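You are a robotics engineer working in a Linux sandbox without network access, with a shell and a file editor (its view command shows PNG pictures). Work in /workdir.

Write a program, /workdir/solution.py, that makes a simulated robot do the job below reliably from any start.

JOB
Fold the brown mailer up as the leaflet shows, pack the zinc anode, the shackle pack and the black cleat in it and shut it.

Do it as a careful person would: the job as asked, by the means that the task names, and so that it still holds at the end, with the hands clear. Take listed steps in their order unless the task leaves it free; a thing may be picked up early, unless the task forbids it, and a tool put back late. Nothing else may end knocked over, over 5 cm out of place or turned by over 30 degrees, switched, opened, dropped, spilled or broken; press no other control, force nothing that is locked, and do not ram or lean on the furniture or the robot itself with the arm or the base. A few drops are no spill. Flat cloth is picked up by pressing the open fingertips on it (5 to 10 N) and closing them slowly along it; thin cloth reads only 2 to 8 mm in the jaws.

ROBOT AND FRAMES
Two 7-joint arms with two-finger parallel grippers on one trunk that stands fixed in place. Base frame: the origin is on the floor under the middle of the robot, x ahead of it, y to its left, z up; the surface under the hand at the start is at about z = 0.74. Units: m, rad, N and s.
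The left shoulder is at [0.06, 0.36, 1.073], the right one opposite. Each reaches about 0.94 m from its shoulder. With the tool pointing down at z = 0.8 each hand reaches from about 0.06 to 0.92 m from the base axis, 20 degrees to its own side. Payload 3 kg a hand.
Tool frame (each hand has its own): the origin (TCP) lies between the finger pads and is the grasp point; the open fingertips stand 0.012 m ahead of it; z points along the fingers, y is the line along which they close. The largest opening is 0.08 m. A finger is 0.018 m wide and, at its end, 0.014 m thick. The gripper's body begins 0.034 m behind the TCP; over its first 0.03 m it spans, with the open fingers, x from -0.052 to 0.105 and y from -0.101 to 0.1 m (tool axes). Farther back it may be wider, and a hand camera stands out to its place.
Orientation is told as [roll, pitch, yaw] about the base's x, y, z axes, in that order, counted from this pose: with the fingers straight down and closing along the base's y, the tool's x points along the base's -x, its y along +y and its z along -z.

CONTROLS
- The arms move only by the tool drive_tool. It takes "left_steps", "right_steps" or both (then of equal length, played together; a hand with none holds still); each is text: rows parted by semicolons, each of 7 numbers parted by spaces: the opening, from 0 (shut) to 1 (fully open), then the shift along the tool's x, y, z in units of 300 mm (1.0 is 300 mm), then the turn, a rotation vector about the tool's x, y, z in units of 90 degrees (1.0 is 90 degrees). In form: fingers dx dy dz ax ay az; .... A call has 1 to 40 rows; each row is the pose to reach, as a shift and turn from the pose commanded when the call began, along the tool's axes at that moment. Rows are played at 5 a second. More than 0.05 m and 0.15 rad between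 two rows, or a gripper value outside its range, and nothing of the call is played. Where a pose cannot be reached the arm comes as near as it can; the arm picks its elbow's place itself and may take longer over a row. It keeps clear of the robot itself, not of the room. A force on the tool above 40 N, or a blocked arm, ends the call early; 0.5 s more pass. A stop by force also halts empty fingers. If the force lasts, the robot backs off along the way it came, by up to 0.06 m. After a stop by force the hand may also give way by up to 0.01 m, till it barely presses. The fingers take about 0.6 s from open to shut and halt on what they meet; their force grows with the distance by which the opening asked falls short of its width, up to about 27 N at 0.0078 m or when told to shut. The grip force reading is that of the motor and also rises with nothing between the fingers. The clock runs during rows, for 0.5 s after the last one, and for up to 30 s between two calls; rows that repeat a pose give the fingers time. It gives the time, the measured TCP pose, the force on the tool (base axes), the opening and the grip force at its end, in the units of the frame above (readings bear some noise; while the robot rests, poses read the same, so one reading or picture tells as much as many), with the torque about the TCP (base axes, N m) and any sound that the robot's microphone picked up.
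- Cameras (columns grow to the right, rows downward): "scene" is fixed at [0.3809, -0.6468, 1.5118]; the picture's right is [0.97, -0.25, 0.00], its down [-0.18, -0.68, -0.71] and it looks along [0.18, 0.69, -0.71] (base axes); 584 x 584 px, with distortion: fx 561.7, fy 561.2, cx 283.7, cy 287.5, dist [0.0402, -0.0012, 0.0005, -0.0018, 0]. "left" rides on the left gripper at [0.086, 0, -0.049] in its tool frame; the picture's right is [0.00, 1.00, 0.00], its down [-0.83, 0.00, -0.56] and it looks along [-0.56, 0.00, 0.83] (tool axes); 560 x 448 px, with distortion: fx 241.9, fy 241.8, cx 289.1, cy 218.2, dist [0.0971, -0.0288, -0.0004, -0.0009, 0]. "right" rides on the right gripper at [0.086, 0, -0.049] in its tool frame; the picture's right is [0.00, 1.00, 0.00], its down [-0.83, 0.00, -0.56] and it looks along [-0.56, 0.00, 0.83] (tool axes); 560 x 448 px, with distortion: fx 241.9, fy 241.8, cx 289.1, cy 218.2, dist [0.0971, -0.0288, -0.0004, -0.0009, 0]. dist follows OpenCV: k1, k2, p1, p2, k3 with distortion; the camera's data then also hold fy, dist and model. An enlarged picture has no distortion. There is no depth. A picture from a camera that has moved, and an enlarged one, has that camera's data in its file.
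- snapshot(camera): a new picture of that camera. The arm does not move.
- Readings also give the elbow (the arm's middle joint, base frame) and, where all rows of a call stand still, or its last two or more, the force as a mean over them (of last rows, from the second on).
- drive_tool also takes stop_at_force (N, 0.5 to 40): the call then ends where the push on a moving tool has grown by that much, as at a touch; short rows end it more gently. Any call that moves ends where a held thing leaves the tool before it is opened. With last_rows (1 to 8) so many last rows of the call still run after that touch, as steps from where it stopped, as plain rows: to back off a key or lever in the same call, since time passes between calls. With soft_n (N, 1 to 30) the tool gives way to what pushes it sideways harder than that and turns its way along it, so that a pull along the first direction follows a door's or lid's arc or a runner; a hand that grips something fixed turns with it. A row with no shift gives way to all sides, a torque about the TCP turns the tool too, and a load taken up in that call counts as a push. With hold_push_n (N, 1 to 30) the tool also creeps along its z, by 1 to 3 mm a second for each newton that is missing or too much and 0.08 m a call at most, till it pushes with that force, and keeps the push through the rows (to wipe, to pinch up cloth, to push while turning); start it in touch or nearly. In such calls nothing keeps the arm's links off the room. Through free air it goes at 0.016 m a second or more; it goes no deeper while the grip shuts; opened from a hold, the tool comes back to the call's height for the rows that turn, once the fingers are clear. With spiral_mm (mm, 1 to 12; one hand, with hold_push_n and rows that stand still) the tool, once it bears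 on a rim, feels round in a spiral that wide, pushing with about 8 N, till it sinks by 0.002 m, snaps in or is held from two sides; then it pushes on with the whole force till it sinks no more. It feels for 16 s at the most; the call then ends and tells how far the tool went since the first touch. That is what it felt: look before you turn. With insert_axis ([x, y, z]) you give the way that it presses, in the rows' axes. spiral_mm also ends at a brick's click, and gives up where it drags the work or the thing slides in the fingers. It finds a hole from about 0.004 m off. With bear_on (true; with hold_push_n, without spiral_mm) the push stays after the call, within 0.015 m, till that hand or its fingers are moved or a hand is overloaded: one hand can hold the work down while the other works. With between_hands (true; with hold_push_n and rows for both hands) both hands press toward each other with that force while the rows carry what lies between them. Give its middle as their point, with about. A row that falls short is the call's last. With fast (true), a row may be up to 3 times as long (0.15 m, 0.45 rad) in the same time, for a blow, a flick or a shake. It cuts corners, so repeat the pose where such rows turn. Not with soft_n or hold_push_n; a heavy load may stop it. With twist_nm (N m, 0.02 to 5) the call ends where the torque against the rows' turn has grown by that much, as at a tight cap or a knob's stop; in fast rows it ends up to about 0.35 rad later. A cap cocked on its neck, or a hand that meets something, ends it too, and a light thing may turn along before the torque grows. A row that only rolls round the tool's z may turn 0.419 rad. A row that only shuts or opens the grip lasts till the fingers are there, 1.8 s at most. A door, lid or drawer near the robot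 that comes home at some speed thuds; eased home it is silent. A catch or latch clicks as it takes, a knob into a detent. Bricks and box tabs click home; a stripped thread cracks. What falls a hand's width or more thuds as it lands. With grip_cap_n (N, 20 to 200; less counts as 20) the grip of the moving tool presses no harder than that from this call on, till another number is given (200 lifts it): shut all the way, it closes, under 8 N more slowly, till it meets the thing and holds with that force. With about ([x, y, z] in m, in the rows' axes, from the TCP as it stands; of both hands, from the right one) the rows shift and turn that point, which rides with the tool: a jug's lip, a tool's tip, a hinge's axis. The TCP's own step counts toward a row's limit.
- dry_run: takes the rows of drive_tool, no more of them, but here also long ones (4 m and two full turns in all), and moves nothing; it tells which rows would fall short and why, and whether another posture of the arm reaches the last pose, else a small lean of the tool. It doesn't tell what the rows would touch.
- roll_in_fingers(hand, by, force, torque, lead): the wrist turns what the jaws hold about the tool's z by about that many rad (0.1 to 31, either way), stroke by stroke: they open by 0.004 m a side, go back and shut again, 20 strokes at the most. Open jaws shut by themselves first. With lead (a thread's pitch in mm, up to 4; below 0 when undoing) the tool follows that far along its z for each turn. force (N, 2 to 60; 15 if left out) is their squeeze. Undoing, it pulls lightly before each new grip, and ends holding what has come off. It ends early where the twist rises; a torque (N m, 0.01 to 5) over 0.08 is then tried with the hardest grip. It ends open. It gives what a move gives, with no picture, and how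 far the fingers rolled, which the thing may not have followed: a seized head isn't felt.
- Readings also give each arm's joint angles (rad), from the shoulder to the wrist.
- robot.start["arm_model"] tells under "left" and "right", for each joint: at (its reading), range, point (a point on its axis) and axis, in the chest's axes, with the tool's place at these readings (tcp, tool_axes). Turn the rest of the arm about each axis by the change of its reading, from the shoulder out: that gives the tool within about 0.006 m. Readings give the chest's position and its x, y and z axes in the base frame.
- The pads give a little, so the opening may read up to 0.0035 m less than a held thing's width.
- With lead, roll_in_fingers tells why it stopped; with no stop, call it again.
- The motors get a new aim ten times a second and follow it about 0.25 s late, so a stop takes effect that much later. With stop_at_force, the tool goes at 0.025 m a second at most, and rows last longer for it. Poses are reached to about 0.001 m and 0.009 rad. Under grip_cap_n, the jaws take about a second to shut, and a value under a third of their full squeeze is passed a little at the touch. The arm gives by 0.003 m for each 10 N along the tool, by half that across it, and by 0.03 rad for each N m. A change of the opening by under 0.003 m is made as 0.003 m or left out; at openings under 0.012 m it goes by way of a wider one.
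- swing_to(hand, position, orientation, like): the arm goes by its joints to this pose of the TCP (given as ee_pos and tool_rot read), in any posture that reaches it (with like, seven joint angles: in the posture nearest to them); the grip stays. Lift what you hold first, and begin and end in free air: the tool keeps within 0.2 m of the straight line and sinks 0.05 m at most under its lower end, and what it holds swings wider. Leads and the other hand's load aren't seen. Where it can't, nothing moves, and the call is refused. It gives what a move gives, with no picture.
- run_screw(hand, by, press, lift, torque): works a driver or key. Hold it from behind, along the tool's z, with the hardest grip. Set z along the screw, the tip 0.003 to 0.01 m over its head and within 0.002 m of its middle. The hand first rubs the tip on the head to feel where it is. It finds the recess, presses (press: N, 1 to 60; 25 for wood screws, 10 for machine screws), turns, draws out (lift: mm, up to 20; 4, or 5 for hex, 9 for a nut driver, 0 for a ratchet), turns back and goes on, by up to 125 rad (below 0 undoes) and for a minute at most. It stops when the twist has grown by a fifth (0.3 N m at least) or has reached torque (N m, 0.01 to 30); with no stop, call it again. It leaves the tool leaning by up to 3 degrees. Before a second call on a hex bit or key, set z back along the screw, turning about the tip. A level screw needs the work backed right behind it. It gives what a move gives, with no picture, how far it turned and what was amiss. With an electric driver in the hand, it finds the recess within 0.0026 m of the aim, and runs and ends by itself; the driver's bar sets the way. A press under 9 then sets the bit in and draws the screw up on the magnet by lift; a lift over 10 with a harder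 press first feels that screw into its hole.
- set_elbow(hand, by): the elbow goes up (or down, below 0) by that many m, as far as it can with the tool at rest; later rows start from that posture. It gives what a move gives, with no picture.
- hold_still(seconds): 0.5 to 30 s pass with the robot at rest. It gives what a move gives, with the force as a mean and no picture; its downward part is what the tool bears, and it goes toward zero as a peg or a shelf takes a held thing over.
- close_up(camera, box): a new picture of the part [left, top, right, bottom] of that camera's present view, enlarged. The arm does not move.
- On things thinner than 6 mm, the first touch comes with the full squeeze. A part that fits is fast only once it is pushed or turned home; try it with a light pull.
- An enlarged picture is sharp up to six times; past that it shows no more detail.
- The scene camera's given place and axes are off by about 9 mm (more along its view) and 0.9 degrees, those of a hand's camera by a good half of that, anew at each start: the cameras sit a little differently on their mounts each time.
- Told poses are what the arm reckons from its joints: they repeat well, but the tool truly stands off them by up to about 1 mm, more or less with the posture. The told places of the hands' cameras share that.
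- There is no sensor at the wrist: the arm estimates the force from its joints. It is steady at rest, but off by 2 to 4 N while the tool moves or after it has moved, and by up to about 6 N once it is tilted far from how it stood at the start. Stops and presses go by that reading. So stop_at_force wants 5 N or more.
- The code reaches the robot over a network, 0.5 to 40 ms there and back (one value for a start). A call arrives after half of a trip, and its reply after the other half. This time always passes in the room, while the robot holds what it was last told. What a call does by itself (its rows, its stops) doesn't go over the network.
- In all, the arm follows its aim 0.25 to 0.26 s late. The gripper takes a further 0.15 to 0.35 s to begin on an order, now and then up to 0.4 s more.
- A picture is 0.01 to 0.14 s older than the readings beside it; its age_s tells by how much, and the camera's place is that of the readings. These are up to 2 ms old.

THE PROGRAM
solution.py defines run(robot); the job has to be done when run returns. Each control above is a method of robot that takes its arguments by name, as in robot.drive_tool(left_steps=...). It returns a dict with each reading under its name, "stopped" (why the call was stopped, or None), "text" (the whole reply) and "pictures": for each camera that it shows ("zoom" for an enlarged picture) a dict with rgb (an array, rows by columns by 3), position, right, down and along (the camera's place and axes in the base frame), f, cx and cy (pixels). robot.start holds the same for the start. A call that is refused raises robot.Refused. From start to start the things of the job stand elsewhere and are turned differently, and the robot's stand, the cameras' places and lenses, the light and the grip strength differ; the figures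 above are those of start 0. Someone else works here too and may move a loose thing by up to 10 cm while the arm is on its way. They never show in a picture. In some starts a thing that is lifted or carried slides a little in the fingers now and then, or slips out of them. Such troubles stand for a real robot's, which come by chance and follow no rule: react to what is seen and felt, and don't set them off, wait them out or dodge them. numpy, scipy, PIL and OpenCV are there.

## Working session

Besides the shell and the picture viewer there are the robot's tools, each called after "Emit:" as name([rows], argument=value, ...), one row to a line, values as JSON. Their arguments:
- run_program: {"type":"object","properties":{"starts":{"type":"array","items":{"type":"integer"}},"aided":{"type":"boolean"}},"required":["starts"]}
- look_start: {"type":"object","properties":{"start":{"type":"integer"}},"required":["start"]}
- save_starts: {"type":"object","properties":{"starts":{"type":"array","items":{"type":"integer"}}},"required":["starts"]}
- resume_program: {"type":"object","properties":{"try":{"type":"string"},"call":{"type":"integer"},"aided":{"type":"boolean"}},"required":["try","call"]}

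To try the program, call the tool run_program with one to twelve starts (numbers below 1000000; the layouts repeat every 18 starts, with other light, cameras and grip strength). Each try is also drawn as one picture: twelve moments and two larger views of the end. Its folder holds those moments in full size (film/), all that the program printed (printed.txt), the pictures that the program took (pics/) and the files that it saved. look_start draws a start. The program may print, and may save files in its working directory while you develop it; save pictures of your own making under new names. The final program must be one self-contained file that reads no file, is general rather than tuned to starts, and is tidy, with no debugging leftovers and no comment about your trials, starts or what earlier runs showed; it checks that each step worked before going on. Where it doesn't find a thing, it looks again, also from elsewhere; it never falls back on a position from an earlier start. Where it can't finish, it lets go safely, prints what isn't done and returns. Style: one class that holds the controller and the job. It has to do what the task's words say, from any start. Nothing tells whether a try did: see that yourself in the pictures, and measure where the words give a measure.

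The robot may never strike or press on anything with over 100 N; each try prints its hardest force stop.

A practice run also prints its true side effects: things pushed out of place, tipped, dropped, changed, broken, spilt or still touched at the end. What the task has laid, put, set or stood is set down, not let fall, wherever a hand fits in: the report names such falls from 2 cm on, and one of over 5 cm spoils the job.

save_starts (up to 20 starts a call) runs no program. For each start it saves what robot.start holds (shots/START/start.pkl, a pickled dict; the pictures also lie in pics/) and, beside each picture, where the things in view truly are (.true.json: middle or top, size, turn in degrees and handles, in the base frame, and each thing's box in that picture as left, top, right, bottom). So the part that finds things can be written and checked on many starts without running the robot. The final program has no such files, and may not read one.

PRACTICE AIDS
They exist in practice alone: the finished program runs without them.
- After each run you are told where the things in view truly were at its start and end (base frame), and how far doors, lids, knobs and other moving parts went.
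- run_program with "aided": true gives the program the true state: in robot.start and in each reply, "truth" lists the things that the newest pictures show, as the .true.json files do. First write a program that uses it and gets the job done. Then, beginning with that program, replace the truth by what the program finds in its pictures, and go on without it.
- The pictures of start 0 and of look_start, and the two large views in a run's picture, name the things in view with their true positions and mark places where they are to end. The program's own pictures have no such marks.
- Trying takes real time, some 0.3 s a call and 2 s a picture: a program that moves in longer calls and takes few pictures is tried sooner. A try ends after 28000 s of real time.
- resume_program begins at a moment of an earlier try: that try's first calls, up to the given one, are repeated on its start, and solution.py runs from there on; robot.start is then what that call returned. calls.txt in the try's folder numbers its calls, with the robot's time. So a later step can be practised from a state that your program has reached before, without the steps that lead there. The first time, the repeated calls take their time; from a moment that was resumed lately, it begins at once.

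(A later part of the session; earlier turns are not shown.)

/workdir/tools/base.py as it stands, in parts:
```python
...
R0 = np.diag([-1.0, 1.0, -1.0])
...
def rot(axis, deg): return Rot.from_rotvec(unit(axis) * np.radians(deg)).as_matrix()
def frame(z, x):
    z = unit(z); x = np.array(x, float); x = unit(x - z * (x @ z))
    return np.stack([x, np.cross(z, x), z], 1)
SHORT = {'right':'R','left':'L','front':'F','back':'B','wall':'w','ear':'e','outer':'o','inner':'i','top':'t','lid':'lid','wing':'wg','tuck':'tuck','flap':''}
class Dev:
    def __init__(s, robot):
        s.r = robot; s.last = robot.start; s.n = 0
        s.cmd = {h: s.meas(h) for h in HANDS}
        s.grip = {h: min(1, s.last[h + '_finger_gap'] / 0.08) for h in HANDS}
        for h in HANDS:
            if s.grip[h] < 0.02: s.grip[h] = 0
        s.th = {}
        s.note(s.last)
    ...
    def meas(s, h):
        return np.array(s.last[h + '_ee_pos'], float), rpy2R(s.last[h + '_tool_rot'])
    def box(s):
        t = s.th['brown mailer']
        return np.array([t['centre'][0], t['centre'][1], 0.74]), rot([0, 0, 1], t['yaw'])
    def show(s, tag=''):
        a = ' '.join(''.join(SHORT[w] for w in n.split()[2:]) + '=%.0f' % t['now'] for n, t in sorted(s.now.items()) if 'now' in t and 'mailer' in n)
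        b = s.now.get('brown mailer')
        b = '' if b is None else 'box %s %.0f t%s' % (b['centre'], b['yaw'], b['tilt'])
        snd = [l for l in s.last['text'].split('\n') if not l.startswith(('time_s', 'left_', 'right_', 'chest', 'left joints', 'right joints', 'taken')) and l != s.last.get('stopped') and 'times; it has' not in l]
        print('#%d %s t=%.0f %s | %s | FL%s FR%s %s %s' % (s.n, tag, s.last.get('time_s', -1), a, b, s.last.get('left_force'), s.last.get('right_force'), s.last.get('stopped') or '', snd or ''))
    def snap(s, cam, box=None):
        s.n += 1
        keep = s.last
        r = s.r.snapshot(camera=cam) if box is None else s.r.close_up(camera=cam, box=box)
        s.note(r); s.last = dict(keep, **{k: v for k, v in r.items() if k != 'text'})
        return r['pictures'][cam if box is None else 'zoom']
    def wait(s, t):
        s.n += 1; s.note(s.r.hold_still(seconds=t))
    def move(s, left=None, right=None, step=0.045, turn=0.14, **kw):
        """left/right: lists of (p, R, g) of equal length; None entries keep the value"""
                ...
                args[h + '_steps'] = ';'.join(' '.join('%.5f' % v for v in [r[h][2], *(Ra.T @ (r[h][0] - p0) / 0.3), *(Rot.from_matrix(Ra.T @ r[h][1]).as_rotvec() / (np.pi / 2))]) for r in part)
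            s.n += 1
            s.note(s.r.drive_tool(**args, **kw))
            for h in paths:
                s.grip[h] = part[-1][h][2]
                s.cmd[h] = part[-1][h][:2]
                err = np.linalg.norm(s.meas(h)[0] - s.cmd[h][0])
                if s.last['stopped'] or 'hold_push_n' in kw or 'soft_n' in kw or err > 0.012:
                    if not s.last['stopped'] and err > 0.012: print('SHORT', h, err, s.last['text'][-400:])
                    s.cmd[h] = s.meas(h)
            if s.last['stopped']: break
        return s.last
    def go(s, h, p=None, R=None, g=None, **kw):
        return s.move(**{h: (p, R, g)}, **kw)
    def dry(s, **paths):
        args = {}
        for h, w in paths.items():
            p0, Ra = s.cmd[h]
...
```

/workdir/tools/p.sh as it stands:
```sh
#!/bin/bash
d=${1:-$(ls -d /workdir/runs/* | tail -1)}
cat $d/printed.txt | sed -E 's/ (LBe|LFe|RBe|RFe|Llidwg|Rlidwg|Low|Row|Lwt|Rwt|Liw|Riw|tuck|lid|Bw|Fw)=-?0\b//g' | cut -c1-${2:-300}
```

View /workdir/view/a.png

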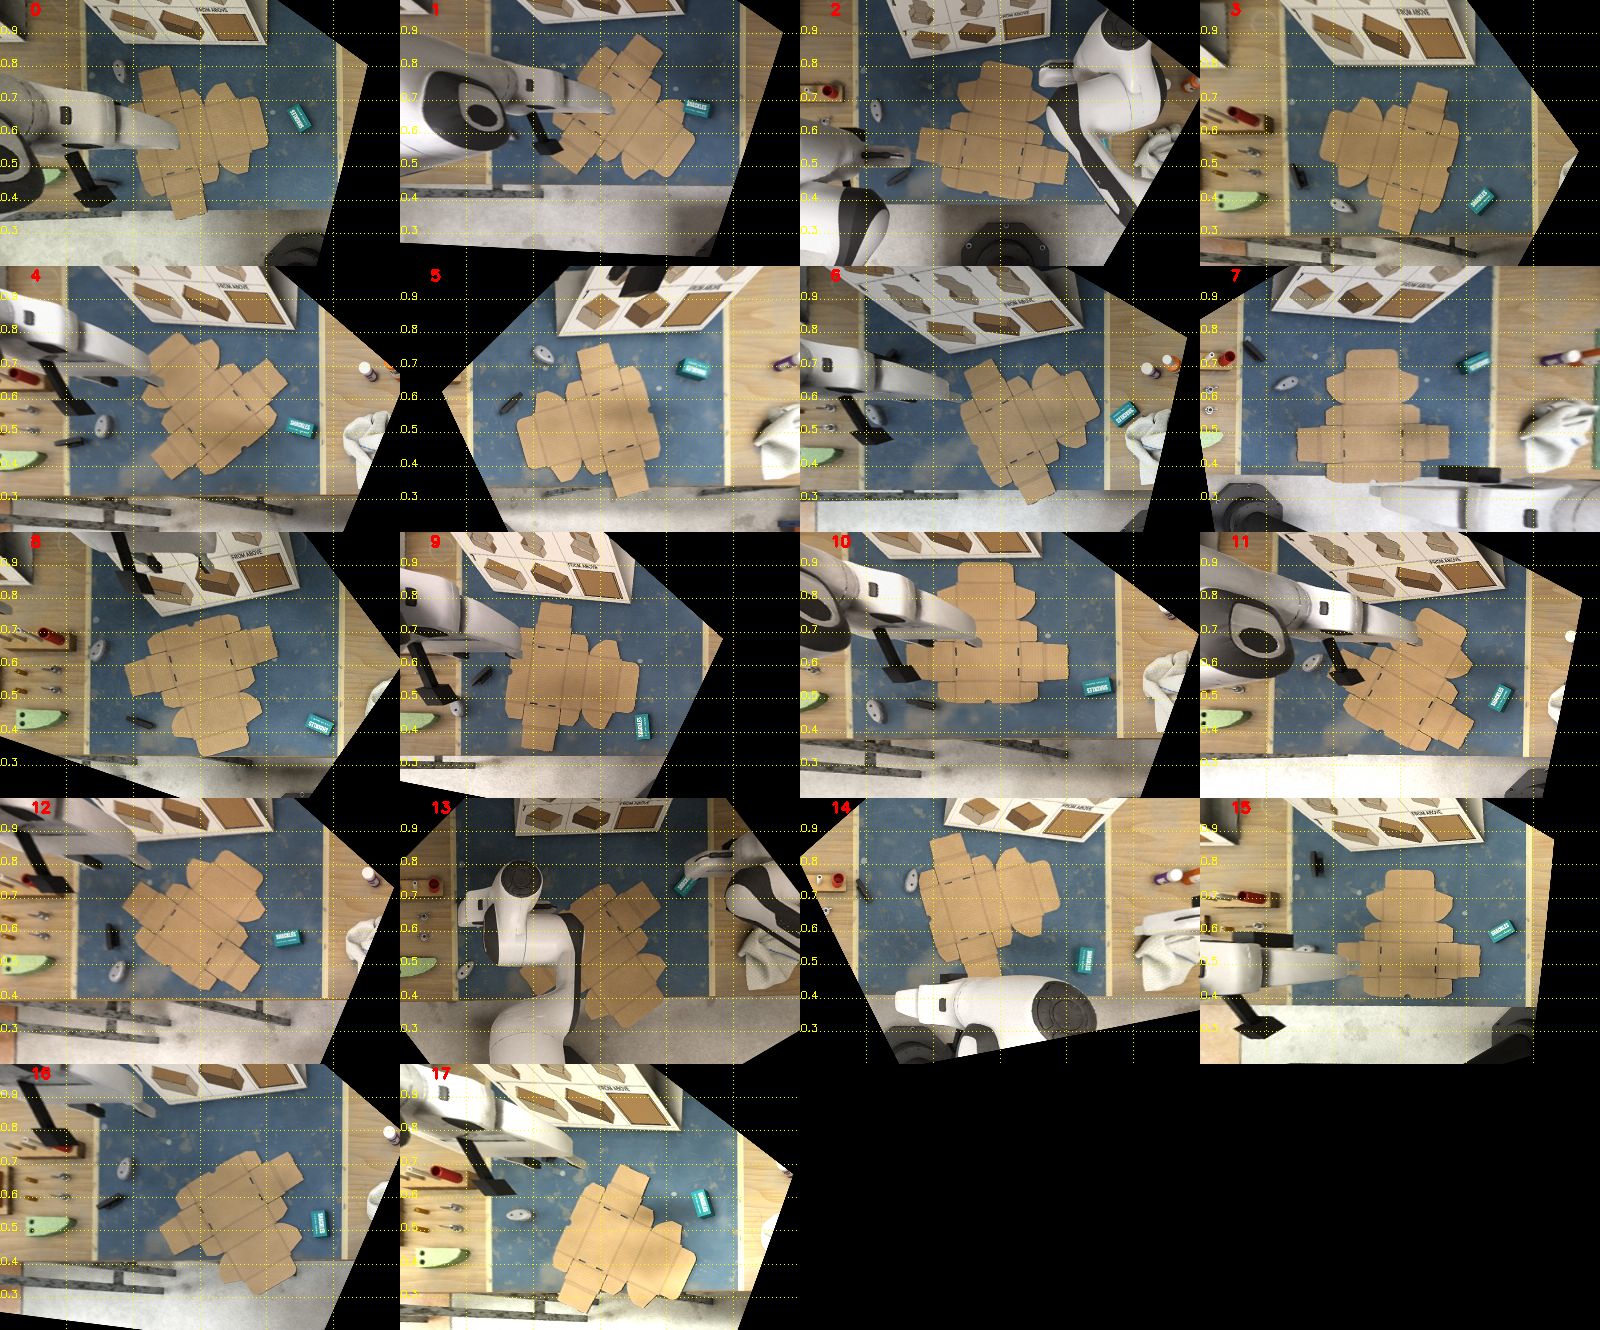

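```bash
cd /workdir; cat tools/base.py > solution.py; cat >> solution.py <<'E'
def run(robot):
    d = Dev(robot)
    c, M = d.box()
    W = lambda u, v, w: c + M @ np.array([u, v, w])
    B = lambda h: (M.T @ (d.meas(h)[0] - c)) * 1000
    RL = frame([0, 0, -1], -M[:, 0])
    d.move(left=(W(0, 0.03, 0.03), RL, 1), right=([0.3, -0.15, 0.9], None, 0))
    d.snap('left')
    d.go('left', W(0, 0.03, 0.0165), step=0.004)
    d.go('left', W(0, 0.03, 0.0128), step=0.001); d.show('press')
    d.go('left', W(0, 0.03 - 0.08, 0.0128), step=0.008); d.show('drag')
    d.go('left', W(0, 0.03 - 0.08, 0.04), g=1); d.show('up')
    c, M = d.box()
    RD = frame([0, 0, -1], M[:, 1])
    RL = rot(M[:, 0], -12) @ frame([0, 0, -1], M[:, 1])
    zl = 0.017
    U = 0.05
    def P(v, w, t):      # leading edge of the tip at (v, w), tip leading by t degrees
        R = rot(M[:, 0], t) @ frame([0, 0, -1], -M[:, 1])
        return (W(U, v, w) - R @ np.array([-0.0088, 0, 0.012]), R, 0)
    d.move(left=(W(-0.045, 0.02, zl + 0.02), RL, 0), right=P(-0.135, 0.03, 25))
    d.snap('right'); d.show()
    d.move(left=(W(-0.045, 0.02, zl + 0.001),), right=P(-0.13, -0.012, 25), step=0.008); d.show('down')
    d.move(left=(W(-0.045, 0.02, zl - 0.0055),), step=0.001); d.show('bear')
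    ang = lambda: d.th['brown mailer front wall']['now']
    def tip(k, r=0.048):
        k = np.radians(k)
        return P(-0.054 - r * np.cos(k) - 0.0014 * np.sin(k), 0.0014 + r * np.sin(k) - 0.0014 * np.cos(k), 25 if k < 1 else 10)
    d.move(right=tip(-15), step=0.008); d.show('under')
    a0 = -15
    for a in (15, 30, 45, 60, 75, 90, 105, 120, 135):
        d.move(right=[tip(k) for k in range(a0, a + 1, 5)], step=0.006); d.wait(0.5); d.show('fold %d' % a)
        a0 = a
        while a0 > -15 and ang() - a0 < 6:
            d.move(right=[tip(k) for k in range(a0, a0 - 16, -5)], step=0.006); a0 -= 15; d.show('  back %d' % a0)
        d.wait(3); d.show('  3s')
    d.snap('scene'); d.snap('right')
    d.wait(20); d.show()
E
```

```text
(no output)
```

Emit:
run_program(starts=[15], aided=true)

```text
start 15: the program ran to its end; ended at 175 s after 95 calls; force stops 30, the hardest at 59 N; side effects: none; picture: runs/016_start15/film.png
truly, at the start (base frame, m): brown mailer middle [0.52, 0.006, 0.741], turned -91.0 degrees; zinc anode middle [0.544, 0.326, 0.748], turned 111.0 degrees; brown mailer inside top [0.524, 0.006, 0.743], turned -91.0 degrees; shackle pack middle [0.606, -0.294, 0.748], turned -60.0 degrees; black cleat middle [0.814, 0.291, 0.748], turned -176.0 degrees; brown mailer right outer wall middle [0.518, -0.119, 0.741], turned to -0.0 degrees (shut 90.0, open 0.0); brown mailer right wall top middle [0.517, -0.154, 0.741], turned to 0.0 degrees (shut 90.0, open 0.0); brown mailer right inner wall middle [0.517, -0.188, 0.741], turned to 0.0 degrees (shut 90.0, open 0.0); brown mailer right front ear middle [0.434, -0.106, 0.741], turned to -0.0 degrees (shut 90.0, open 0.0); brown mailer right back ear middle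 [0.602, -0.109, 0.741], turned to 0.0 degrees (shut 90.0, open 0.0); brown mailer front wall middle [0.435, 0.007, 0.741], turned to 0.0 degrees (shut 90.0, open 0.0); brown mailer left inner wall middle [0.523, 0.2, 0.741], turned to 0.0 degrees (shut 90.0, open 0.0); brown mailer back wall middle [0.605, 0.005, 0.741], turned to -0.0 degrees (shut 90.0, open 0.0); brown mailer left wall top middle [0.522, 0.166, 0.741], turned to 0.0 degrees (shut 90.0, open 0.0); brown mailer right lid wing middle [0.688, -0.102, 0.741], turned to 0.0 degrees (shut 90.0, open 0.0); red pouring cup middle [0.705, 0.448, 0.77], turned -90.0 degrees
truly, at the end (base frame, m): brown mailer middle [0.505, 0.002, 0.741], turned -89.0 degrees; brown mailer inside top [0.509, 0.002, 0.743], turned -89.0 degrees; shackle pack middle [0.606, -0.294, 0.748], turned -60.0 degrees; black cleat middle [0.814, 0.291, 0.748], turned -176.0 degrees; brown mailer front wall middle [0.42, 0.001, 0.742], turned to 0.0 degrees (shut 90.0, open 0.0); brown mailer left outer wall middle [0.504, 0.127, 0.742], turned to 0.0 degrees (shut 90.0, open 0.0); brown mailer right front ear middle [0.422, -0.113, 0.742], turned to 0.0 degrees (shut 90.0, open 0.0); brown mailer back wall middle [0.591, 0.003, 0.742], turned to 0.0 degrees (shut 90.0, open 0.0); brown mailer left back ear middle [0.588, 0.116, 0.742], turned to 0.1 degrees (shut 90.0, open 0.0); brown mailer left wall top middle [0.504, 0.162, 0.742], turned to 0.0 degrees (shut 90.0, open 0.0); brown mailer left front ear middle [0.42, 0.115, 0.742], turned to 0.0 degrees (shut 90.0, open 0.0); brown mailer left inner wall middle [0.503, 0.196, 0.742], turned to 0.0 degrees (shut 90.0, open 0.0); brown mailer right outer wall middle [0.506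, -0.123, 0.742], turned to 0.0 degrees (shut 90.0, open 0.0); brown mailer lid middle [0.675, 0.003, 0.742], turned to -0.0 degrees (shut 90.0, open 0.0); brown mailer left lid wing middle [0.674, 0.108, 0.742], turned to 0.0 degrees (shut 90.0, open 0.0); brown mailer right wall top middle [0.507, -0.158, 0.742], turned to -0.0 degrees (shut 90.0, open 0.0)
truly, parts that move: brown mailer right outer wall turns from 90 (shut) to 0 (open) degrees: -0 at the start, -0 to -0 on the way, 0 at the end; brown mailer right wall top turns from 90 (shut) to 0 (open) degrees: 0 at the start, 0 to 0 on the way, -0 at the end; brown mailer right inner wall turns from 90 (shut) to 0 (open) degrees: 0 at the start, 0 to 0 on the way, 0 at the end; brown mailer right front ear turns from 90 (shut) to 0 (open) degrees: -0 at the start, -0 to 0.1 on the way, 0 at the end; brown mailer right back ear turns from 90 (shut) to 0 (open) degrees: 0 at the start, 0 to 0.1 on the way, 0.1 at the end; brown mailer front wall turns from 90 (shut) to 0 (open) degrees: 0 at the start, 0 to 1 on the way, 0 at the end; brown mailer left inner wall turns from 90 (shut) to 0 (open) degrees: 0 at the start, 0 to 0 on the way, 0 at the end; brown mailer back wall turns from 90 (shut) to 0 (open) degrees: -0 at the start, -0 to -0 on the way, 0 at the end
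=0 Rwt=-0 | box [0.505, 0.002, 0.741] -89 t0 | FL[0.3, -0.3, -0.9] FR[0.9, 1.6, -2.2]  ['stops so far: 28, the hardest at 59 N']
#84   back 90 t=141 Bw=0 Fw=0 LBe=0 LFe=0 Liw=0 Low=0 Lwt=0 lid=-0 RFe=0 Row=0 Rwt=-0 | box [0.505, 0.002, 0.741] -89 t0 | FL[0.3, -0.4, -0.9] FR[1.5, 2.0, -0.9]  ['stops so far: 28, the hardest at 59 N']
#85   back 75 t=143 Bw=0 Fw=0 LBe=0 LFe=0 Liw=0 Low=0 Lwt=0 lid=-0 RFe=0 Row=0 Rwt=-0 | box [0.505, 0.002, 0.741] -89 t0 | FL[0.3, -0.5, -0.8] FR[0.0, 1.8, -0.3]  ['stops so far: 28, the hardest at 59 N']
#86   back 60 t=144 Bw=0 Fw=0 LBe=0 LFe=0 Liw=0 Low=0 Lwt=0 lid=-0 RFe=0 Row=0 Rwt=-0 | box [0.505, 0.002, 0.741] -89 t0 | FL[0.2, -0.6, -0.8] FR[-0.7, 1.5, -1.4]  ['stops so far: 28, the hardest at 59 N']
#87   back 45 t=146 Bw=0 Fw=0 LBe=0 LFe=0 Liw=0 Low=0 Lwt=0 lid=-0 RFe=0 Row=0 Rwt=-0 | box [0.505, 0.002, 0.742] -89 t0 | FL[0.5, -0.1, -0.7] FR[0.6, 0.5, -1.3]  ['stops so far: 28, the hardest at 59 N']
#88   back 30 t=147 Bw=0 Fw=0 LBe=0 LFe=0 Liw=0 Llidwg=0 Low=0 Lwt=0 lid=-0 RFe=0 Row=0 | box [0.505, 0.002, 0.741] -89 t0 | FL[0.5, -0.1, -0.8] FR[0.5, 2.0, -0.3]  ['stops so far: 28, the hardest at 59 N']
#89   back 15 t=148 Bw=0 Fw=0 LBe=0 LFe=0 Liw=0 Llidwg=0 Low=0 Lwt=0 lid=-0 RFe=0 Row=0 | box [0.505, 0.002, 0.741] -89 t0 | FL[0.3, 0.0, -0.9] FR[1.0, 3.1, 0.4]  ['stops so far: 28, the hardest at 59 N']
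#90   back 0 t=150 Bw=0 Fw=0 LBe=0 LFe=0 Liw=0 Llidwg=0 Low=0 Lwt=0 lid=-0 RFe=0 Row=0 | box [0.505, 0.002, 0.741] -89 t0 | FL[0.4, -0.2, -0.7] FR[-0.2, 2.0, -1.1] stopped in row 4 (right hand): the force on the tool passed its limit at 40 N (the readings are from after the stop); the commanded pose is now the measured one ['stops so far: 29, the hardest at 59 N']
#91   back -15 t=151 Bw=0 Fw=0 LBe=0 LFe=0 Liw=0 Llidwg=0 Low=0 Lwt=0 lid=-0 RFe=0 Row=0 | box [0.505, 0.002, 0.741] -89 t0 | FL[0.8, 0.0, -0.5] FR[-0.4, 1.4, 0.3] stopped in row 5 (right hand): the force on the tool passed its limit at 48 N (the readings are from after the stop); the commanded pose is now the measured one ['stops so far: 30, the hardest at 59 N']
#92   3s t=154 Bw=0 Fw=0 LBe=0 LFe=0 Liw=0 Llidwg=0 Low=0 Lwt=0 lid=-0 RFe=0 Row=0 | box [0.505, 0.002, 0.741] -89 t0 | FL[0.3, 0.0, -0.4] FR[0.9, 1.9, -0.2]  ['stops so far: 30, the hardest at 59 N']
#95  t=175 Bw=0 Fw=0 LBe=0 LFe=0 Liw=0 Llidwg=0 Low=0 Lwt=0 lid=-0 RFe=0 Row=0 Rwt=-0 | box [0.505, 0.002, 0.741] -89 t0 | FL[0.5, 0.0, -0.4] FR[0.9, 1.9, 0.0]  ['stops so far: 30, the hardest at 59 N']
```

```bash
cd /workdir; tools/p.sh
```

```text
#4 press t=6 | box [0.52, 0.006, 0.741] -91 t0 | FL[-1.4, -0.7, 4.1] FR[-0.9, 1.8, -0.3]  
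#5 drag t=8 | box [0.495, 0.005, 0.741] -91 t0 | FL[2.4, 1.0, 8.2] FR[-0.8, 1.8, -0.8]  
#6 up t=9 | box [0.495, 0.005, 0.742] -91 t0 | FL[0.6, -0.1, -1.6] FR[-0.7, 1.7, -0.8]  
#8  t=14 | box [0.495, 0.005, 0.742] -91 t0 | FL[-0.3, -0.9, -0.2] FR[-0.4, 2.0, 0.2]  
#9 down t=16 | box [0.495, 0.005, 0.742] -91 t0 | FL[0.6, -0.6, 0.5] FR[-1.2, 0.5, 1.0]  
#10 bear t=17 | box [0.495, 0.005, 0.741] -91 t0 | FL[-3.6, 2.5, 13.7] FR[-1.2, 0.7, 1.0]  
#11 under t=19 | box [0.495, 0.005, 0.741] -91 t0 | FL[1.6, 0.5, 5.3] FR[-8.7, 2.9, -3.8] stopped in row 4 (right hand): the force on the tool passed its limit at 51 N (the readings are from after the stop); the commanded pose is now the measured one ['stops so far: 1, the hardest at 51 N']
#13 fold 15 t=21 | box [0.495, 0.005, 0.741] -91 t0 | FL[0.1, -0.6, 3.4] FR[-4.8, 0.5, -0.8]  ['stops so far: 2, the hardest at 51 N']
#14   back 0 t=23 | box [0.495, 0.005, 0.742] -91 t0 | FL[0.4, -0.7, 0.6] FR[-5.4, 2.6, -1.0] stopped in row 5 (right hand): the force on the tool passed its limit at 48 N (the readings are from after the stop); the commanded pose is now the measured one ['stops so far: 3, the hardest at 51 N']
#15   back -15 t=24 | box [0.496, 0.005, 0.741] -91 t0 | FL[1.5, -0.3, 0.4] FR[0.0, 2.9, -1.7] stopped in row 2 (right hand): the force on the tool passed its limit at 40 N (the readings are from after the stop); the commanded pose is now the measured one ['stops so far: 4, the hardest at 51 N']
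#16   3s t=27 | box [0.496, 0.005, 0.741] -91 t0 | FL[1.3, -0.4, 0.6] FR[0.4, 3.2, -1.1]  ['stops so far: 4, the hardest at 51 N']
#18 fold 30 t=30 | box [0.496, 0.005, 0.741] -91 t0 | FL[1.6, -0.5, -0.1] FR[-5.1, 0.4, -0.8]  ['stops so far: 5, the hardest at 51 N']
#19   back 15 t=31 | box [0.496, 0.004, 0.741] -91 t0 | FL[2.0, -0.9, -0.1] FR[0.7, 1.6, -3.0] stopped in row 5 (right hand): the force on the tool passed its limit at 40 N (the readings are from after the stop); the commanded pose is now the measured one ['stops so far: 6, the hardest at 51 N']
#20   back 0 t=32 | box [0.496, 0.004, 0.742] -91 t0 | FL[2.0, -0.1, 0.0] FR[-2.3, 0.4, -1.3] stopped in row 5 (right hand): the force on the tool passed its limit at 40 N (the readings are from after the stop); the commanded pose is now the measured one ['stops so far: 7, the hardest at 51 N']
#21   back -15 t=34 | box [0.496, 0.004, 0.741] -91 t0 | FL[0.9, 0.2, 2.8] FR[-2.6, -0.8, 0.0] stopped in row 4 (right hand): the force on the tool passed its limit at 47 N (the readings are from after the stop); the commanded pose is now the measured one ['stops so far: 8, the hardest at 51 N']
#22   3s t=37 | box [0.496, 0.004, 0.741] -91 t0 | FL[1.8, -1.1, 0.3] FR[-0.3, -0.1, -1.2]  ['stops so far: 8, the hardest at 51 N']
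#24 fold 45 t=39 | box [0.496, 0.004, 0.741] -91 t0 | FL[1.0, -0.6, 0.2] FR[0.8, 2.3, -2.0]  ['stops so far: 9, the hardest at 51 N']
#25   back 30 t=42 Fw=1 | box [0.5, 0.004, 0.741] -89 t0 | FL[1.2, -0.5, 0.3] FR[0.8, 1.0, -0.1]  ['stops so far: 9, the hardest at 51 N']
#26   back 15 t=43 Fw=1 | box [0.5, 0.004, 0.741] -89 t0 | FL[1.3, -0.7, 0.4] FR[0.1, 3.1, 0.6]  ['stops so far: 9, the hardest at 51 N']
#27   back 0 t=44 | box [0.5, 0.004, 0.742] -89 t0 | FL[1.3, -0.5, 0.2] FR[-0.6, 2.3, -0.8] stopped in row 4 (right hand): the force on the tool passed its limit at 40 N (the readings are from after the stop); the commanded pose is now the measured one ['stops so far: 10, the hardest at 51 N']
#28   back -15 t=46 | box [0.5, 0.004, 0.742] -89 t0 | FL[1.5, 0.0, 0.1] FR[1.3, 3.2, -1.0] stopped in row 5 (right hand): the force on the tool passed its limit at 52 N (the readings are from after the stop); the commanded pose is now the measured one ['stops so far: 11, the hardest at 52 N']
#29   3s t=46 | box [0.5, 0.004, 0.741] -89 t0 | FL[1.1, -0.5, 0.2] FR[0.3, 2.1, -1.9] stopped (right hand): the force on the tool passed its limit at 40 N (the readings are from after the stop); the commanded pose is now the measured one ['stops so far: 12, the hardest at 52 N']
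#31 fold 60 t=49 | box [0.501, 0.004, 0.741] -89 t0 | FL[1.0, -0.2, 0.5] FR[0.1, 2.9, -1.0]  ['stops so far: 13, the hardest at 55 N']
#32   back 45 t=52 | box [0.501, 0.004, 0.741] -89 t0 | FL[1.6, 0.3, 0.5] FR[0.2, 2.4, -0.1]  ['stops so far: 13, the hardest at 55 N']
#33   back 30 t=53 | box [0.501, 0.004, 0.741] -89 t0 | FL[1.5, 0.1, 0.6] FR[1.4, 2.1, 0.1]  ['stops so far: 13, the hardest at 55 N']
#34   back 15 t=54 | box [0.501, 0.004, 0.741] -89 t0 | FL[1.3, 0.5, 1.0] FR[0.1, 1.3, -0.5]  ['stops so far: 13, the hardest at 55 N']
#35   back 0 t=55 | box [0.501, 0.004, 0.741] -89 t0 | FL[1.2, 0.1, 0.4] FR[-0.9, 1.8, -0.9] stopped in row 4 (right hand): the force on the tool passed its limit at 40 N (the readings are from after the stop); the commanded pose is now the measured one ['stops so far: 14, the hardest at 55 N']
#36   back -15 t=57 | box [0.501, 0.004, 0.742] -89 t0 | FL[0.2, 1.6, 2.6] FR[0.6, 1.9, -0.2] stopped in row 5 (right hand): the force on the tool passed its limit at 53 N (the readings are from after the stop); the commanded pose is now the measured one ['stops so far: 15, the hardest at 55 N']
#37   3s t=60 | box [0.501, 0.003, 0.741] -89 t0 | FL[1.4, 0.6, 0.1] FR[-0.3, 0.6, -0.5]  ['stops so far: 15, the hardest at 55 N']
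#39 fold 75 t=62 | box [0.501, 0.004, 0.741] -89 t0 | FL[1.6, 0.3, -0.1] FR[-0.8, 2.1, 0.2]  ['stops so far: 16, the hardest at 55 N']
#40   back 60 t=66 | box [0.501, 0.003, 0.741] -89 t0 | FL[1.5, 0.4, -0.8] FR[1.0, 1.9, 0.0]  ['stops so far: 16, the hardest at 55 N']
#41   back 45 t=67 | box [0.501, 0.003, 0.741] -89 t0 | FL[1.0, -0.1, -0.4] FR[1.7, 1.6, 0.7]  ['stops so far: 16, the hardest at 55 N']
#42   back 30 t=69 | box [0.501, 0.003, 0.741] -89 t0 | FL[1.1, -0.5, -0.5] FR[1.7, 1.2, -0.4]  ['stops so far: 16, the hardest at 55 N']
#43   back 15 t=70 | box [0.501, 0.003, 0.741] -89 t0 | FL[1.3, -0.2, -0.9] FR[-0.2, 2.4, 1.5]  ['stops so far: 16, the hardest at 55 N']
#44   back 0 t=71 | box [0.502, 0.003, 0.741] -89 t0 | FL[1.0, 0.0, -0.9] FR[0.9, 1.7, -0.1] stopped in row 4 (right hand): the force on the tool passed its limit at 40 N (the readings are from after the stop); the commanded pose is now the measured one ['stops so far: 17, the hardest at 55 N']
#45   back -15 t=72 | box [0.502, 0.003, 0.742] -89 t0 | FL[0.9, -0.4, -0.7] FR[-1.0, 1.8, 0.0] stopped in row 5 (right hand): the force on the tool passed its limit at 52 N (the readings are from after the stop); the commanded pose is now the measured one ['stops so far: 18, the hardest at 55 N']
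#46   3s t=76 | box [0.502, 0.003, 0.741] -89 t0 | FL[1.0, -0.2, -0.9] FR[-2.5, 0.5, 1.2]  ['stops so far: 18, the hardest at 55 N']
#48 fold 90 t=78 | box [0.502, 0.003, 0.741] -89 t0 | FL[0.9, 0.0, -1.0] FR[-0.7, 0.2, 0.6]  ['stops so far: 19, the hardest at 55 N']
#49   back 75 t=82 | box [0.502, 0.003, 0.741] -89 t0 | FL[0.4, -1.1, -0.9] FR[0.4, 1.8, -0.1]  ['stops so far: 19, the hardest at 55 N']
#50   back 60 t=83 | box [0.502, 0.003, 0.741] -89 t0 | FL[0.4, -1.0, -0.9] FR[0.7, 2.3, -0.6]  ['stops so far: 19, the hardest at 55 N']
#51   back 45 t=85 | box [0.502, 0.003, 0.742] -89 t0 | FL[0.6, -1.0, -1.2] FR[0.6, 1.9, 1.2]  ['stops so far: 19, the hardest at 55 N']
#52   back 30 t=86 | box [0.502, 0.003, 0.742] -89 t0 | FL[0.6, -1.1, -1.0] FR[1.7, 2.7, 0.4]  ['stops so far: 19, the hardest at 55 N']
#53   back 15 t=87 | box [0.502, 0.003, 0.741] -89 t0 | FL[0.6, -1.2, -1.3] FR[0.9, 1.2, -1.8]  ['stops so far: 19, the hardest at 55 N']
#54   back 0 t=88 | box [0.502, 0.003, 0.741] -89 t0 | FL[0.5, -1.1, -1.1] FR[0.7, 0.3, 0.3] stopped in row 4 (right hand): the force on the tool passed its limit at 40 N (the readings are from after the stop); the commanded pose is now the measured one ['stops so far: 20, the hardest at 55 N']
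#55   back -15 t=90 | box [0.502, 0.003, 0.742] -89 t0 | FL[-0.3, -0.1, 1.3] FR[0.0, 3.3, 0.6] stopped in row 5 (right hand): the force on the tool passed its limit at 54 N (the readings are from after the stop); the commanded pose is now the measured one ['stops so far: 21, the hardest at 55 N']
#56   3s t=93 | box [0.502, 0.003, 0.741] -89 t0 | FL[0.6, -1.0, -0.3] FR[-0.6, 1.4, -0.6]  ['stops so far: 21, the hardest at 55 N']
#58 fold 105 t=95 | box [0.502, 0.003, 0.741] -89 t0 | FL[0.6, -0.6, 0.1] FR[1.1, 1.6, 0.6] stopped (right hand): the force on the tool passed its limit at 40 N (the readings are from after the stop); the commanded pose is now the measured one ['stops so far: 23, the hardest at 56 N']
#59   back 90 t=99 | box [0.503, 0.003, 0.741] -89 t0 | FL[0.7, -1.6, 0.4] FR[1.1, 1.5, -1.7]  ['stops so far: 23, the hardest at 56 N']
#60   back 75 t=100 | box [0.503, 0.003, 0.741] -89 t0 | FL[0.7, -1.5, 0.3] FR[0.4, 0.9, -0.4]  ['stops so far: 23, the hardest at 56 N']
#61   back 60 t=102 | box [0.503, 0.003, 0.741] -89 t0 | FL[0.6, -1.5, 0.3] FR[-0.1, 2.2, -0.5]  ['stops so far: 23, the hardest at 56 N']
#62   back 45 t=103 | box [0.503, 0.003, 0.741] -89 t0 | FL[1.1, -1.5, 0.4] FR[1.1, 1.2, -0.8]  ['stops so far: 23, the hardest at 56 N']
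#63   back 30 t=104 | box [0.503, 0.003, 0.741] -89 t0 | FL[1.0, -1.7, 0.8] FR[0.9, 0.8, 0.4]  ['stops so far: 23, the hardest at 56 N']
#64   back 15 t=106 | box [0.503, 0.003, 0.741] -89 t0 | FL[1.2, -1.6, 0.5] FR[0.8, 2.0, 0.6]  ['stops so far: 23, the hardest at 56 N']
#65   back 0 t=107 | box [0.503, 0.003, 0.741] -89 t0 | FL[0.9, -1.0, 0.6] FR[1.3, 0.4, 26.5]  ['stops so far: 23, the hardest at 56 N']
#66   back -15 t=108 | box [0.503, 0.003, 0.742] -89 t0 | FL[0.2, -1.2, 0.8] FR[-0.1, 1.7, -1.5] stopped in row 4 (right hand): the force on the tool passed its limit at 48 N (the readings are from after the stop); the commanded pose is now the measured one ['stops so far: 24, the hardest at 56 N']
#67   3s t=112 | box [0.503, 0.003, 0.741] -89 t0 | FL[0.4, -0.9, 0.7] FR[0.1, 0.9, -1.5]  ['stops so far: 24, the hardest at 56 N']
#69 fold 120 t=114 | box [0.503, 0.003, 0.741] -89 t0 | FL[0.3, -1.0, 0.4] FR[-0.3, 1.2, 1.2]  ['stops so far: 25, the hardest at 56 N']
#70   back 105 t=118 | box [0.503, 0.002, 0.741] -89 t0 | FL[0.5, -0.9, -0.5] FR[-0.6, 0.4, -2.9]  ['stops so far: 25, the hardest at 56 N']
#71   back 90 t=119 | box [0.503, 0.002, 0.741] -89 t0 | FL[0.2, -0.8, -0.4] FR[0.1, 2.2, -1.2]  ['stops so far: 25, the hardest at 56 N']
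#72   back 75 t=121 | box [0.503, 0.002, 0.741] -89 t0 | FL[0.3, -0.9, -0.2] FR[-0.6, 1.1, -1.1]  ['stops so far: 25, the hardest at 56 N']
#73   back 60 t=122 | box [0.503, 0.002, 0.741] -89 t0 | FL[0.3, -1.0, -0.4] FR[0.8, 1.6, -1.6]  ['stops so far: 25, the hardest at 56 N']
#74   back 45 t=124 | box [0.503, 0.002, 0.741] -89 t0 | FL[0.8, -0.1, -0.2] FR[1.8, 1.2, -2.4]  ['stops so far: 25, the hardest at 56 N']
#75   back 30 t=125 | box [0.503, 0.002, 0.741] -89 t0 | FL[0.8, -0.2, -0.1] FR[0.6, 1.7, 0.2]  ['stops so far: 25, the hardest at 56 N']
#76   back 15 t=126 | box [0.503, 0.002, 0.741] -89 t0 | FL[0.8, -0.3, 0.2] FR[0.2, 0.7, -0.9]  ['stops so far: 25, the hardest at 56 N']
#77   back 0 t=128 | box [0.503, 0.002, 0.741] -89 t0 | FL[0.5, -0.2, -0.2] FR[-0.7, 2.0, -1.0] stopped in row 4 (right hand): the force on the tool passed its limit at 40 N (the readings are from after the stop); the commanded pose is now the measured one ['stops so far: 26, the hardest at 56 N']
#78   back -15 t=129 | box [0.504, 0.002, 0.741] -89 t0 | FL[-2.1, 3.3, 10.6] FR[0.3, 2.4, 1.3] stopped in row 5 (right hand): the force on the tool passed its limit at 54 N (the readings are from after the stop); the commanded pose is now the measured one ['stops so far: 27, the hardest at 56 N']
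#79   3s t=132 | box [0.504, 0.002, 0.741] -89 t0 | FL[0.8, 0.3, -0.7] FR[-0.9, 1.3, 0.7]  ['stops so far: 27, the hardest at 56 N']
#81 fold 135 t=135 | box [0.504, 0.002, 0.742] -89 t0 | FL[0.8, -0.2, -1.0] FR[0.0, 2.6, 1.0]  ['stops so far: 28, the hardest at 59 N']
#82   back 120 t=139 | box [0.505, 0.002, 0.741] -89 t0 | FL[0.3, -0.5, -0.8] FR[0.7, 0.9, -1.9]  ['stops so far: 28, the hardest at 59 N']
#83   back 105 t=140 | box [0.505, 0.002, 0.741] -89 t0 | FL[0.3, -0.3, -0.9] FR[0.9, 1.6, -2.2]  ['stops so far: 28, the hardest at 59 N']
#84   back 90 t=141 | box [0.505, 0.002, 0.741] -89 t0 | FL[0.3, -0.4, -0.9] FR[1.5, 2.0, -0.9]  ['stops so far: 28, the hardest at 59 N']
#85   back 75 t=143 | box [0.505, 0.002, 0.741] -89 t0 | FL[0.3, -0.5, -0.8] FR[0.0, 1.8, -0.3]  ['stops so far: 28, the hardest at 59 N']
#86   back 60 t=144 | box [0.505, 0.002, 0.741] -89 t0 | FL[0.2, -0.6, -0.8] FR[-0.7, 1.5, -1.4]  ['stops so far: 28, the hardest at 59 N']
#87   back 45 t=146 | box [0.505, 0.002, 0.742] -89 t0 | FL[0.5, -0.1, -0.7] FR[0.6, 0.5, -1.3]  ['stops so far: 28, the hardest at 59 N']
#88   back 30 t=147 | box [0.505, 0.002, 0.741] -89 t0 | FL[0.5, -0.1, -0.8] FR[0.5, 2.0, -0.3]  ['stops so far: 28, the hardest at 59 N']
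#89   back 15 t=148 | box [0.505, 0.002, 0.741] -89 t0 | FL[0.3, 0.0, -0.9] FR[1.0, 3.1, 0.4]  ['stops so far: 28, the hardest at 59 N']
#90   back 0 t=150 | box [0.505, 0.002, 0.741] -89 t0 | FL[0.4, -0.2, -0.7] FR[-0.2, 2.0, -1.1] stopped in row 4 (right hand): the force on the tool passed its limit at 40 N (the readings are from after the stop); the commanded pose is now the measured one ['stops so far: 29, the hardest at 59 N']
#91   back -15 t=151 | box [0.505, 0.002, 0.741] -89 t0 | FL[0.8, 0.0, -0.5] FR[-0.4, 1.4, 0.3] stopped in row 5 (right hand): the force on the tool passed its limit at 48 N (the readings are from after the stop); the commanded pose is now the measured one ['stops so far: 30, the hardest at 59 N']
#92   3s t=154 | box [0.505, 0.002, 0.741] -89 t0 | FL[0.3, 0.0, -0.4] FR[0.9, 1.9, -0.2]  ['stops so far: 30, the hardest at 59 N']
#95  t=175 | box [0.505, 0.002, 0.741] -89 t0 | FL[0.5, 0.0, -0.4] FR[0.9, 1.9, 0.0]  ['stops so far: 30, the hardest at 59 N']
```

```bash
cd /workdir; python3 - <<'E'
s=open('tools/base.py').read()
s=s.replace("""            if s.last['stopped']: break
""","""            if s.last['stopped']:
                if 'as much as was asked' not in s.last['stopped']:
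                    s.show('STOP'); raise Halt()
                break
            if 'out of reach' in s.last['text']:
                s.show('SHORT'); raise Halt()
""")
s=s.replace("class Dev:","class Halt(Exception): pass\nclass Dev:")
s=s.replace("""'=%.0f' % t['now'] for n, t in sorted(s.now.items()) if 'now' in t and 'mailer' in n)""","""'=%.0f' % t['now'] for n, t in sorted(s.now.items()) if 'now' in t and 'mailer' in n and abs(t['now']) > 0.6)""")
s=s.replace("""        print('#%d %s t=%.0f %s | %s | FL%s FR%s %s %s' % (""","""        s.lines.append('#%d %s t=%.0f %s | %s | FL%s FR%s %s %s' % (""")
s=s.replace("s.r = robot;","s.r = robot; s.lines = [];")
s=s.replace("(s.last.get('stopped') or '')","XX").replace("s.last.get('stopped') or '', snd","(s.last.get('stopped') or '')[:130], snd")
s+='''    def log(s, *a): s.lines.append(' '.join(str(x) for x in a))
def run(robot):
    d = Dev(robot)
    try: job(d)
    except Halt:
        d.snap('scene'); d.snap('left'); d.snap('right')
    finally: open('log.txt', 'w').write('\\n'.join(d.lines) + '\\n')
'''
s=s.replace("print('SHORT', h, err, s.last['text'][-400:])","s.log('SHORT', h, err)")
open('tools/base.py','w').write(s)
E
cat > tools/p.sh <<'E'
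#!/bin/bash
d=${1:-$(ls -d /workdir/runs/* | tail -1)}
cat $d/log.txt | cut -c1-${2:-330}
E
cat tools/base.py > solution.py; cat >> solution.py <<'E'
def job(d):
    c, M = d.box()
    W = lambda u, v, w: c + M @ np.array([u, v, w])
    d.move(left=(W(0, 0.0, 0.05), None, 0), right=([0.4, -0.3, 1.0], None, 0))
    d.snap('left')
    sg = 1
    for g, t, side, depth, sp in ((0, 0, 0, 0.002, 0.004), (0, 0, 0, 0.006, 0.004), (1, 0, 0, 0.002, 0.004), (0, 20, 0, 0.003, 0.004), (0, 20, 0, 0.003, 0.004), (0, 40, 0, 0.003, 0.004), (0, 40, 0, 0.003, 0.004), (0, 0, 15, 0.003, 0.004)):
        c, M = d.box()
        R = rot([0, 1, 0], -t) @ rot([1, 0, 0], side) @ R0
        low = 0.003 + 0.012 * np.cos(np.radians(t + side)) + 0.008 * np.sin(np.radians(t)) + 0.0135 * np.sin(np.radians(side))
        d.go('left', W(0, 0.03, low + 0.02), R, g)
        d.go('left', W(0, 0.03, low + 0.002), step=0.004)
        d.go('left', W(0, 0.03, low - depth), step=0.001)
        f0 = d.last['left_force']; z = d.meas('left')[0][2]
        d.go('left', W(0, 0.03, low - depth) + [0, sg * 0.04, 0], step=sp)
        d.log(g, t, side, depth, 'z %.4f' % (z - 0.74 - low), f0, d.last['left_force'], 'moved', d.box()[0] - c, d.th['brown mailer']['yaw'])
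        d.go('left', d.cmd['left'][0] + [0, 0, 0.02], step=0.01)
        sg = -sg
E
```

```text
(no output)
```

Emit:
run_program(starts=[15], aided=true)

```text
start 15: the program ran to its end; ended at 15 s after 14 calls; force stops 1, the hardest at 40 N; side effects: parcel is still touched; picture: runs/017_start15/film.png
truly, at the start (base frame, m): brown mailer middle [0.52, 0.006, 0.741], turned -91.0 degrees; zinc anode middle [0.544, 0.326, 0.748], turned 111.0 degrees; brown mailer inside top [0.524, 0.006, 0.743], turned -91.0 degrees; shackle pack middle [0.606, -0.294, 0.748], turned -60.0 degrees; black cleat middle [0.814, 0.291, 0.748], turned -176.0 degrees; brown mailer right outer wall middle [0.518, -0.119, 0.741], turned to -0.0 degrees (shut 90.0, open 0.0); brown mailer right wall top middle [0.517, -0.154, 0.741], turned to 0.0 degrees (shut 90.0, open 0.0); brown mailer right inner wall middle [0.517, -0.188, 0.741], turned to 0.0 degrees (shut 90.0, open 0.0); brown mailer right front ear middle [0.434, -0.106, 0.741], turned to -0.0 degrees (shut 90.0, open 0.0); brown mailer right back ear middle [0.602, -0.109, 0.741], turned to 0.0 degrees (shut 90.0, open 0.0); brown mailer front wall middle [0.435, 0.007, 0.741], turned to 0.0 degrees (shut 90.0, open 0.0); brown mailer left inner wall middle [0.523, 0.2, 0.741], turned to 0.0 degrees (shut 90.0, open 0.0); brown mailer back wall middle [0.605, 0.005, 0.741], turned to -0.0 degrees (shut 90.0, open 0.0); brown mailer left wall top middle [0.522, 0.166, 0.741], turned to 0.0 degrees (shut 90.0, open 0.0); brown mailer right lid wing middle [0.688, -0.102, 0.741], turned to 0.0 degrees (shut 90.0, open 0.0); red pouring cup middle [0.705, 0.448, 0.77], turned -90.0 degrees
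truly, at the end (base frame, m): brown mailer middle [0.522, 0.025, 0.741], turned -92.0 degrees; brown mailer inside top [0.526, 0.025, 0.743], turned -92.0 degrees; shackle pack middle [0.606, -0.294, 0.748], turned -60.0 degrees; black cleat middle [0.814, 0.291, 0.748], turned -176.0 degrees; brown mailer back wall middle [0.608, 0.023, 0.742], turned to 0.0 degrees (shut 90.0, open 0.0); brown mailer front wall middle [0.437, 0.028, 0.742], turned to 0.0 degrees (shut 90.0, open 0.0); brown mailer right back ear middle [0.603, -0.091, 0.742], turned to 0.0 degrees (shut 90.0, open 0.0); brown mailer right outer wall middle [0.519, -0.1, 0.742], turned to 0.0 degrees (shut 90.0, open 0.0); brown mailer left back ear middle [0.609, 0.137, 0.742], turned to 0.0 degrees (shut 90.0, open 0.0); brown mailer left outer wall middle [0.526, 0.15, 0.742], turned to 0.0 degrees (shut 90.0, open 0.0); brown mailer lid middle [0.692, 0.021, 0.742], turned to -0.0 degrees (shut 90.0, open 0.0); brown mailer right front ear middle [0.435, -0.086, 0.742], turned to 0.0 degrees (shut 90.0, open 0.0); brown mailer right wall top middle [0.518, -0.134, 0.742], turned to 0.0 degrees (shut 90.0, open 0.0); brown mailer left front ear middle [0.441, 0.141, 0.742], turned to 0.0 degrees (shut 90.0, open 0.0); brown mailer left wall top middle [0.527, 0.185, 0.742], turned to -0.0 degrees (shut 90.0, open 0.0); brown mailer right lid wing middle [0.689, -0.084, 0.742], turned to 0.0 degrees (shut 90.0, open 0.0)
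truly, parts that move: brown mailer right outer wall turns from 90 (shut) to 0 (open) degrees: -0 at the start, -0 to 0.1 on the way, 0 at the end; brown mailer right wall top turns from 90 (shut) to 0 (open) degrees: 0 at the start, 0 to 0 on the way, 0 at the end; brown mailer right inner wall turns from 90 (shut) to 0 (open) degrees: 0 at the start, 0 to 0 on the way, 0 at the end; brown mailer right front ear turns from 90 (shut) to 0 (open) degrees: -0 at the start, -0 to -0 on the way, 0 at the end; brown mailer right back ear turns from 90 (shut) to 0 (open) degrees: 0 at the start, 0 to 0 on the way, 0 at the end; brown mailer front wall turns from 90 (shut) to 0 (open) degrees: 0 at the start, 0 to 0 on the way, 0 at the end; brown mailer left inner wall turns from 90 (shut) to 0 (open) degrees: 0 at the start, 0 to 0 on the way, 0 at the end; brown mailer back wall turns from 90 (shut) to 0 (open) degrees: -0 at the start, -0 to -0 on the way, 0 at the end
```

```bash
cd /workdir; tools/p.sh
```

```text
0 0 0 0.002 z 0.0002 [-1.5, 1.3, 4.7] [1.3, -3.2, 4.8] moved [0.002 0.022 0.   ] -92.0
#11 STOP t=15  | box [0.522, 0.025, 0.742] -92 t0 | FL[0.2, 0.0, 1.0] FR[-0.5, 0.4, -1.9] stopped in row 3 (left hand): the force on the tool passed its limit at 40 N (the readings are from after the stop); the commanded ['stops so far: 1, the hardest at 40 N']
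```

```bash
cd /workdir; cat tools/base.py > solution.py; cat >> solution.py <<'E'
def job(d):
    c, M = d.box()
    W = lambda u, v, w: c + M @ np.array([u, v, w])
    d.move(left=(W(0, 0.0, 0.05), None, 0), right=([0.4, -0.3, 1.0], None, 0))
    d.snap('left')
    for g, t, sp, kw in ((0, 0, 0.001, {}), (0, 0, 0.0004, {}), (0, 0, 0.004, {}), (0.3, 0, 0.001, {}), (0, 30, 0.001, {}), (0, 30, 0.004, {}), (0, 0, 0.001, {'stop_at_force': 10})):
        out = []
        for k in range(6):
            c, M = d.box()
            R = rot([0, 1, 0], -t) @ R0
            low = 0.003 + 0.012 * np.cos(np.radians(t)) + 0.008 * np.sin(np.radians(t))
            d.move(left=[(W(0.005 * k, 0.03, low + 0.01), R, g)] + [(W(0.005 * k, 0.03, low + 0.002),)], step=0.02)
            try:
                d.go('left', W(0.005 * k, 0.03, low - 0.004), step=sp, **kw)
                out.append('%.1f/%.1f' % (d.last['left_force'][2], (d.meas('left')[0][2] - 0.74 - low) * 1000))
            except Halt:
                out.append('STOP ' + d.lines.pop().split('stopped')[1][:10])
        d.log(g, t, sp, kw, out)
E
```

```text
(no output)
```

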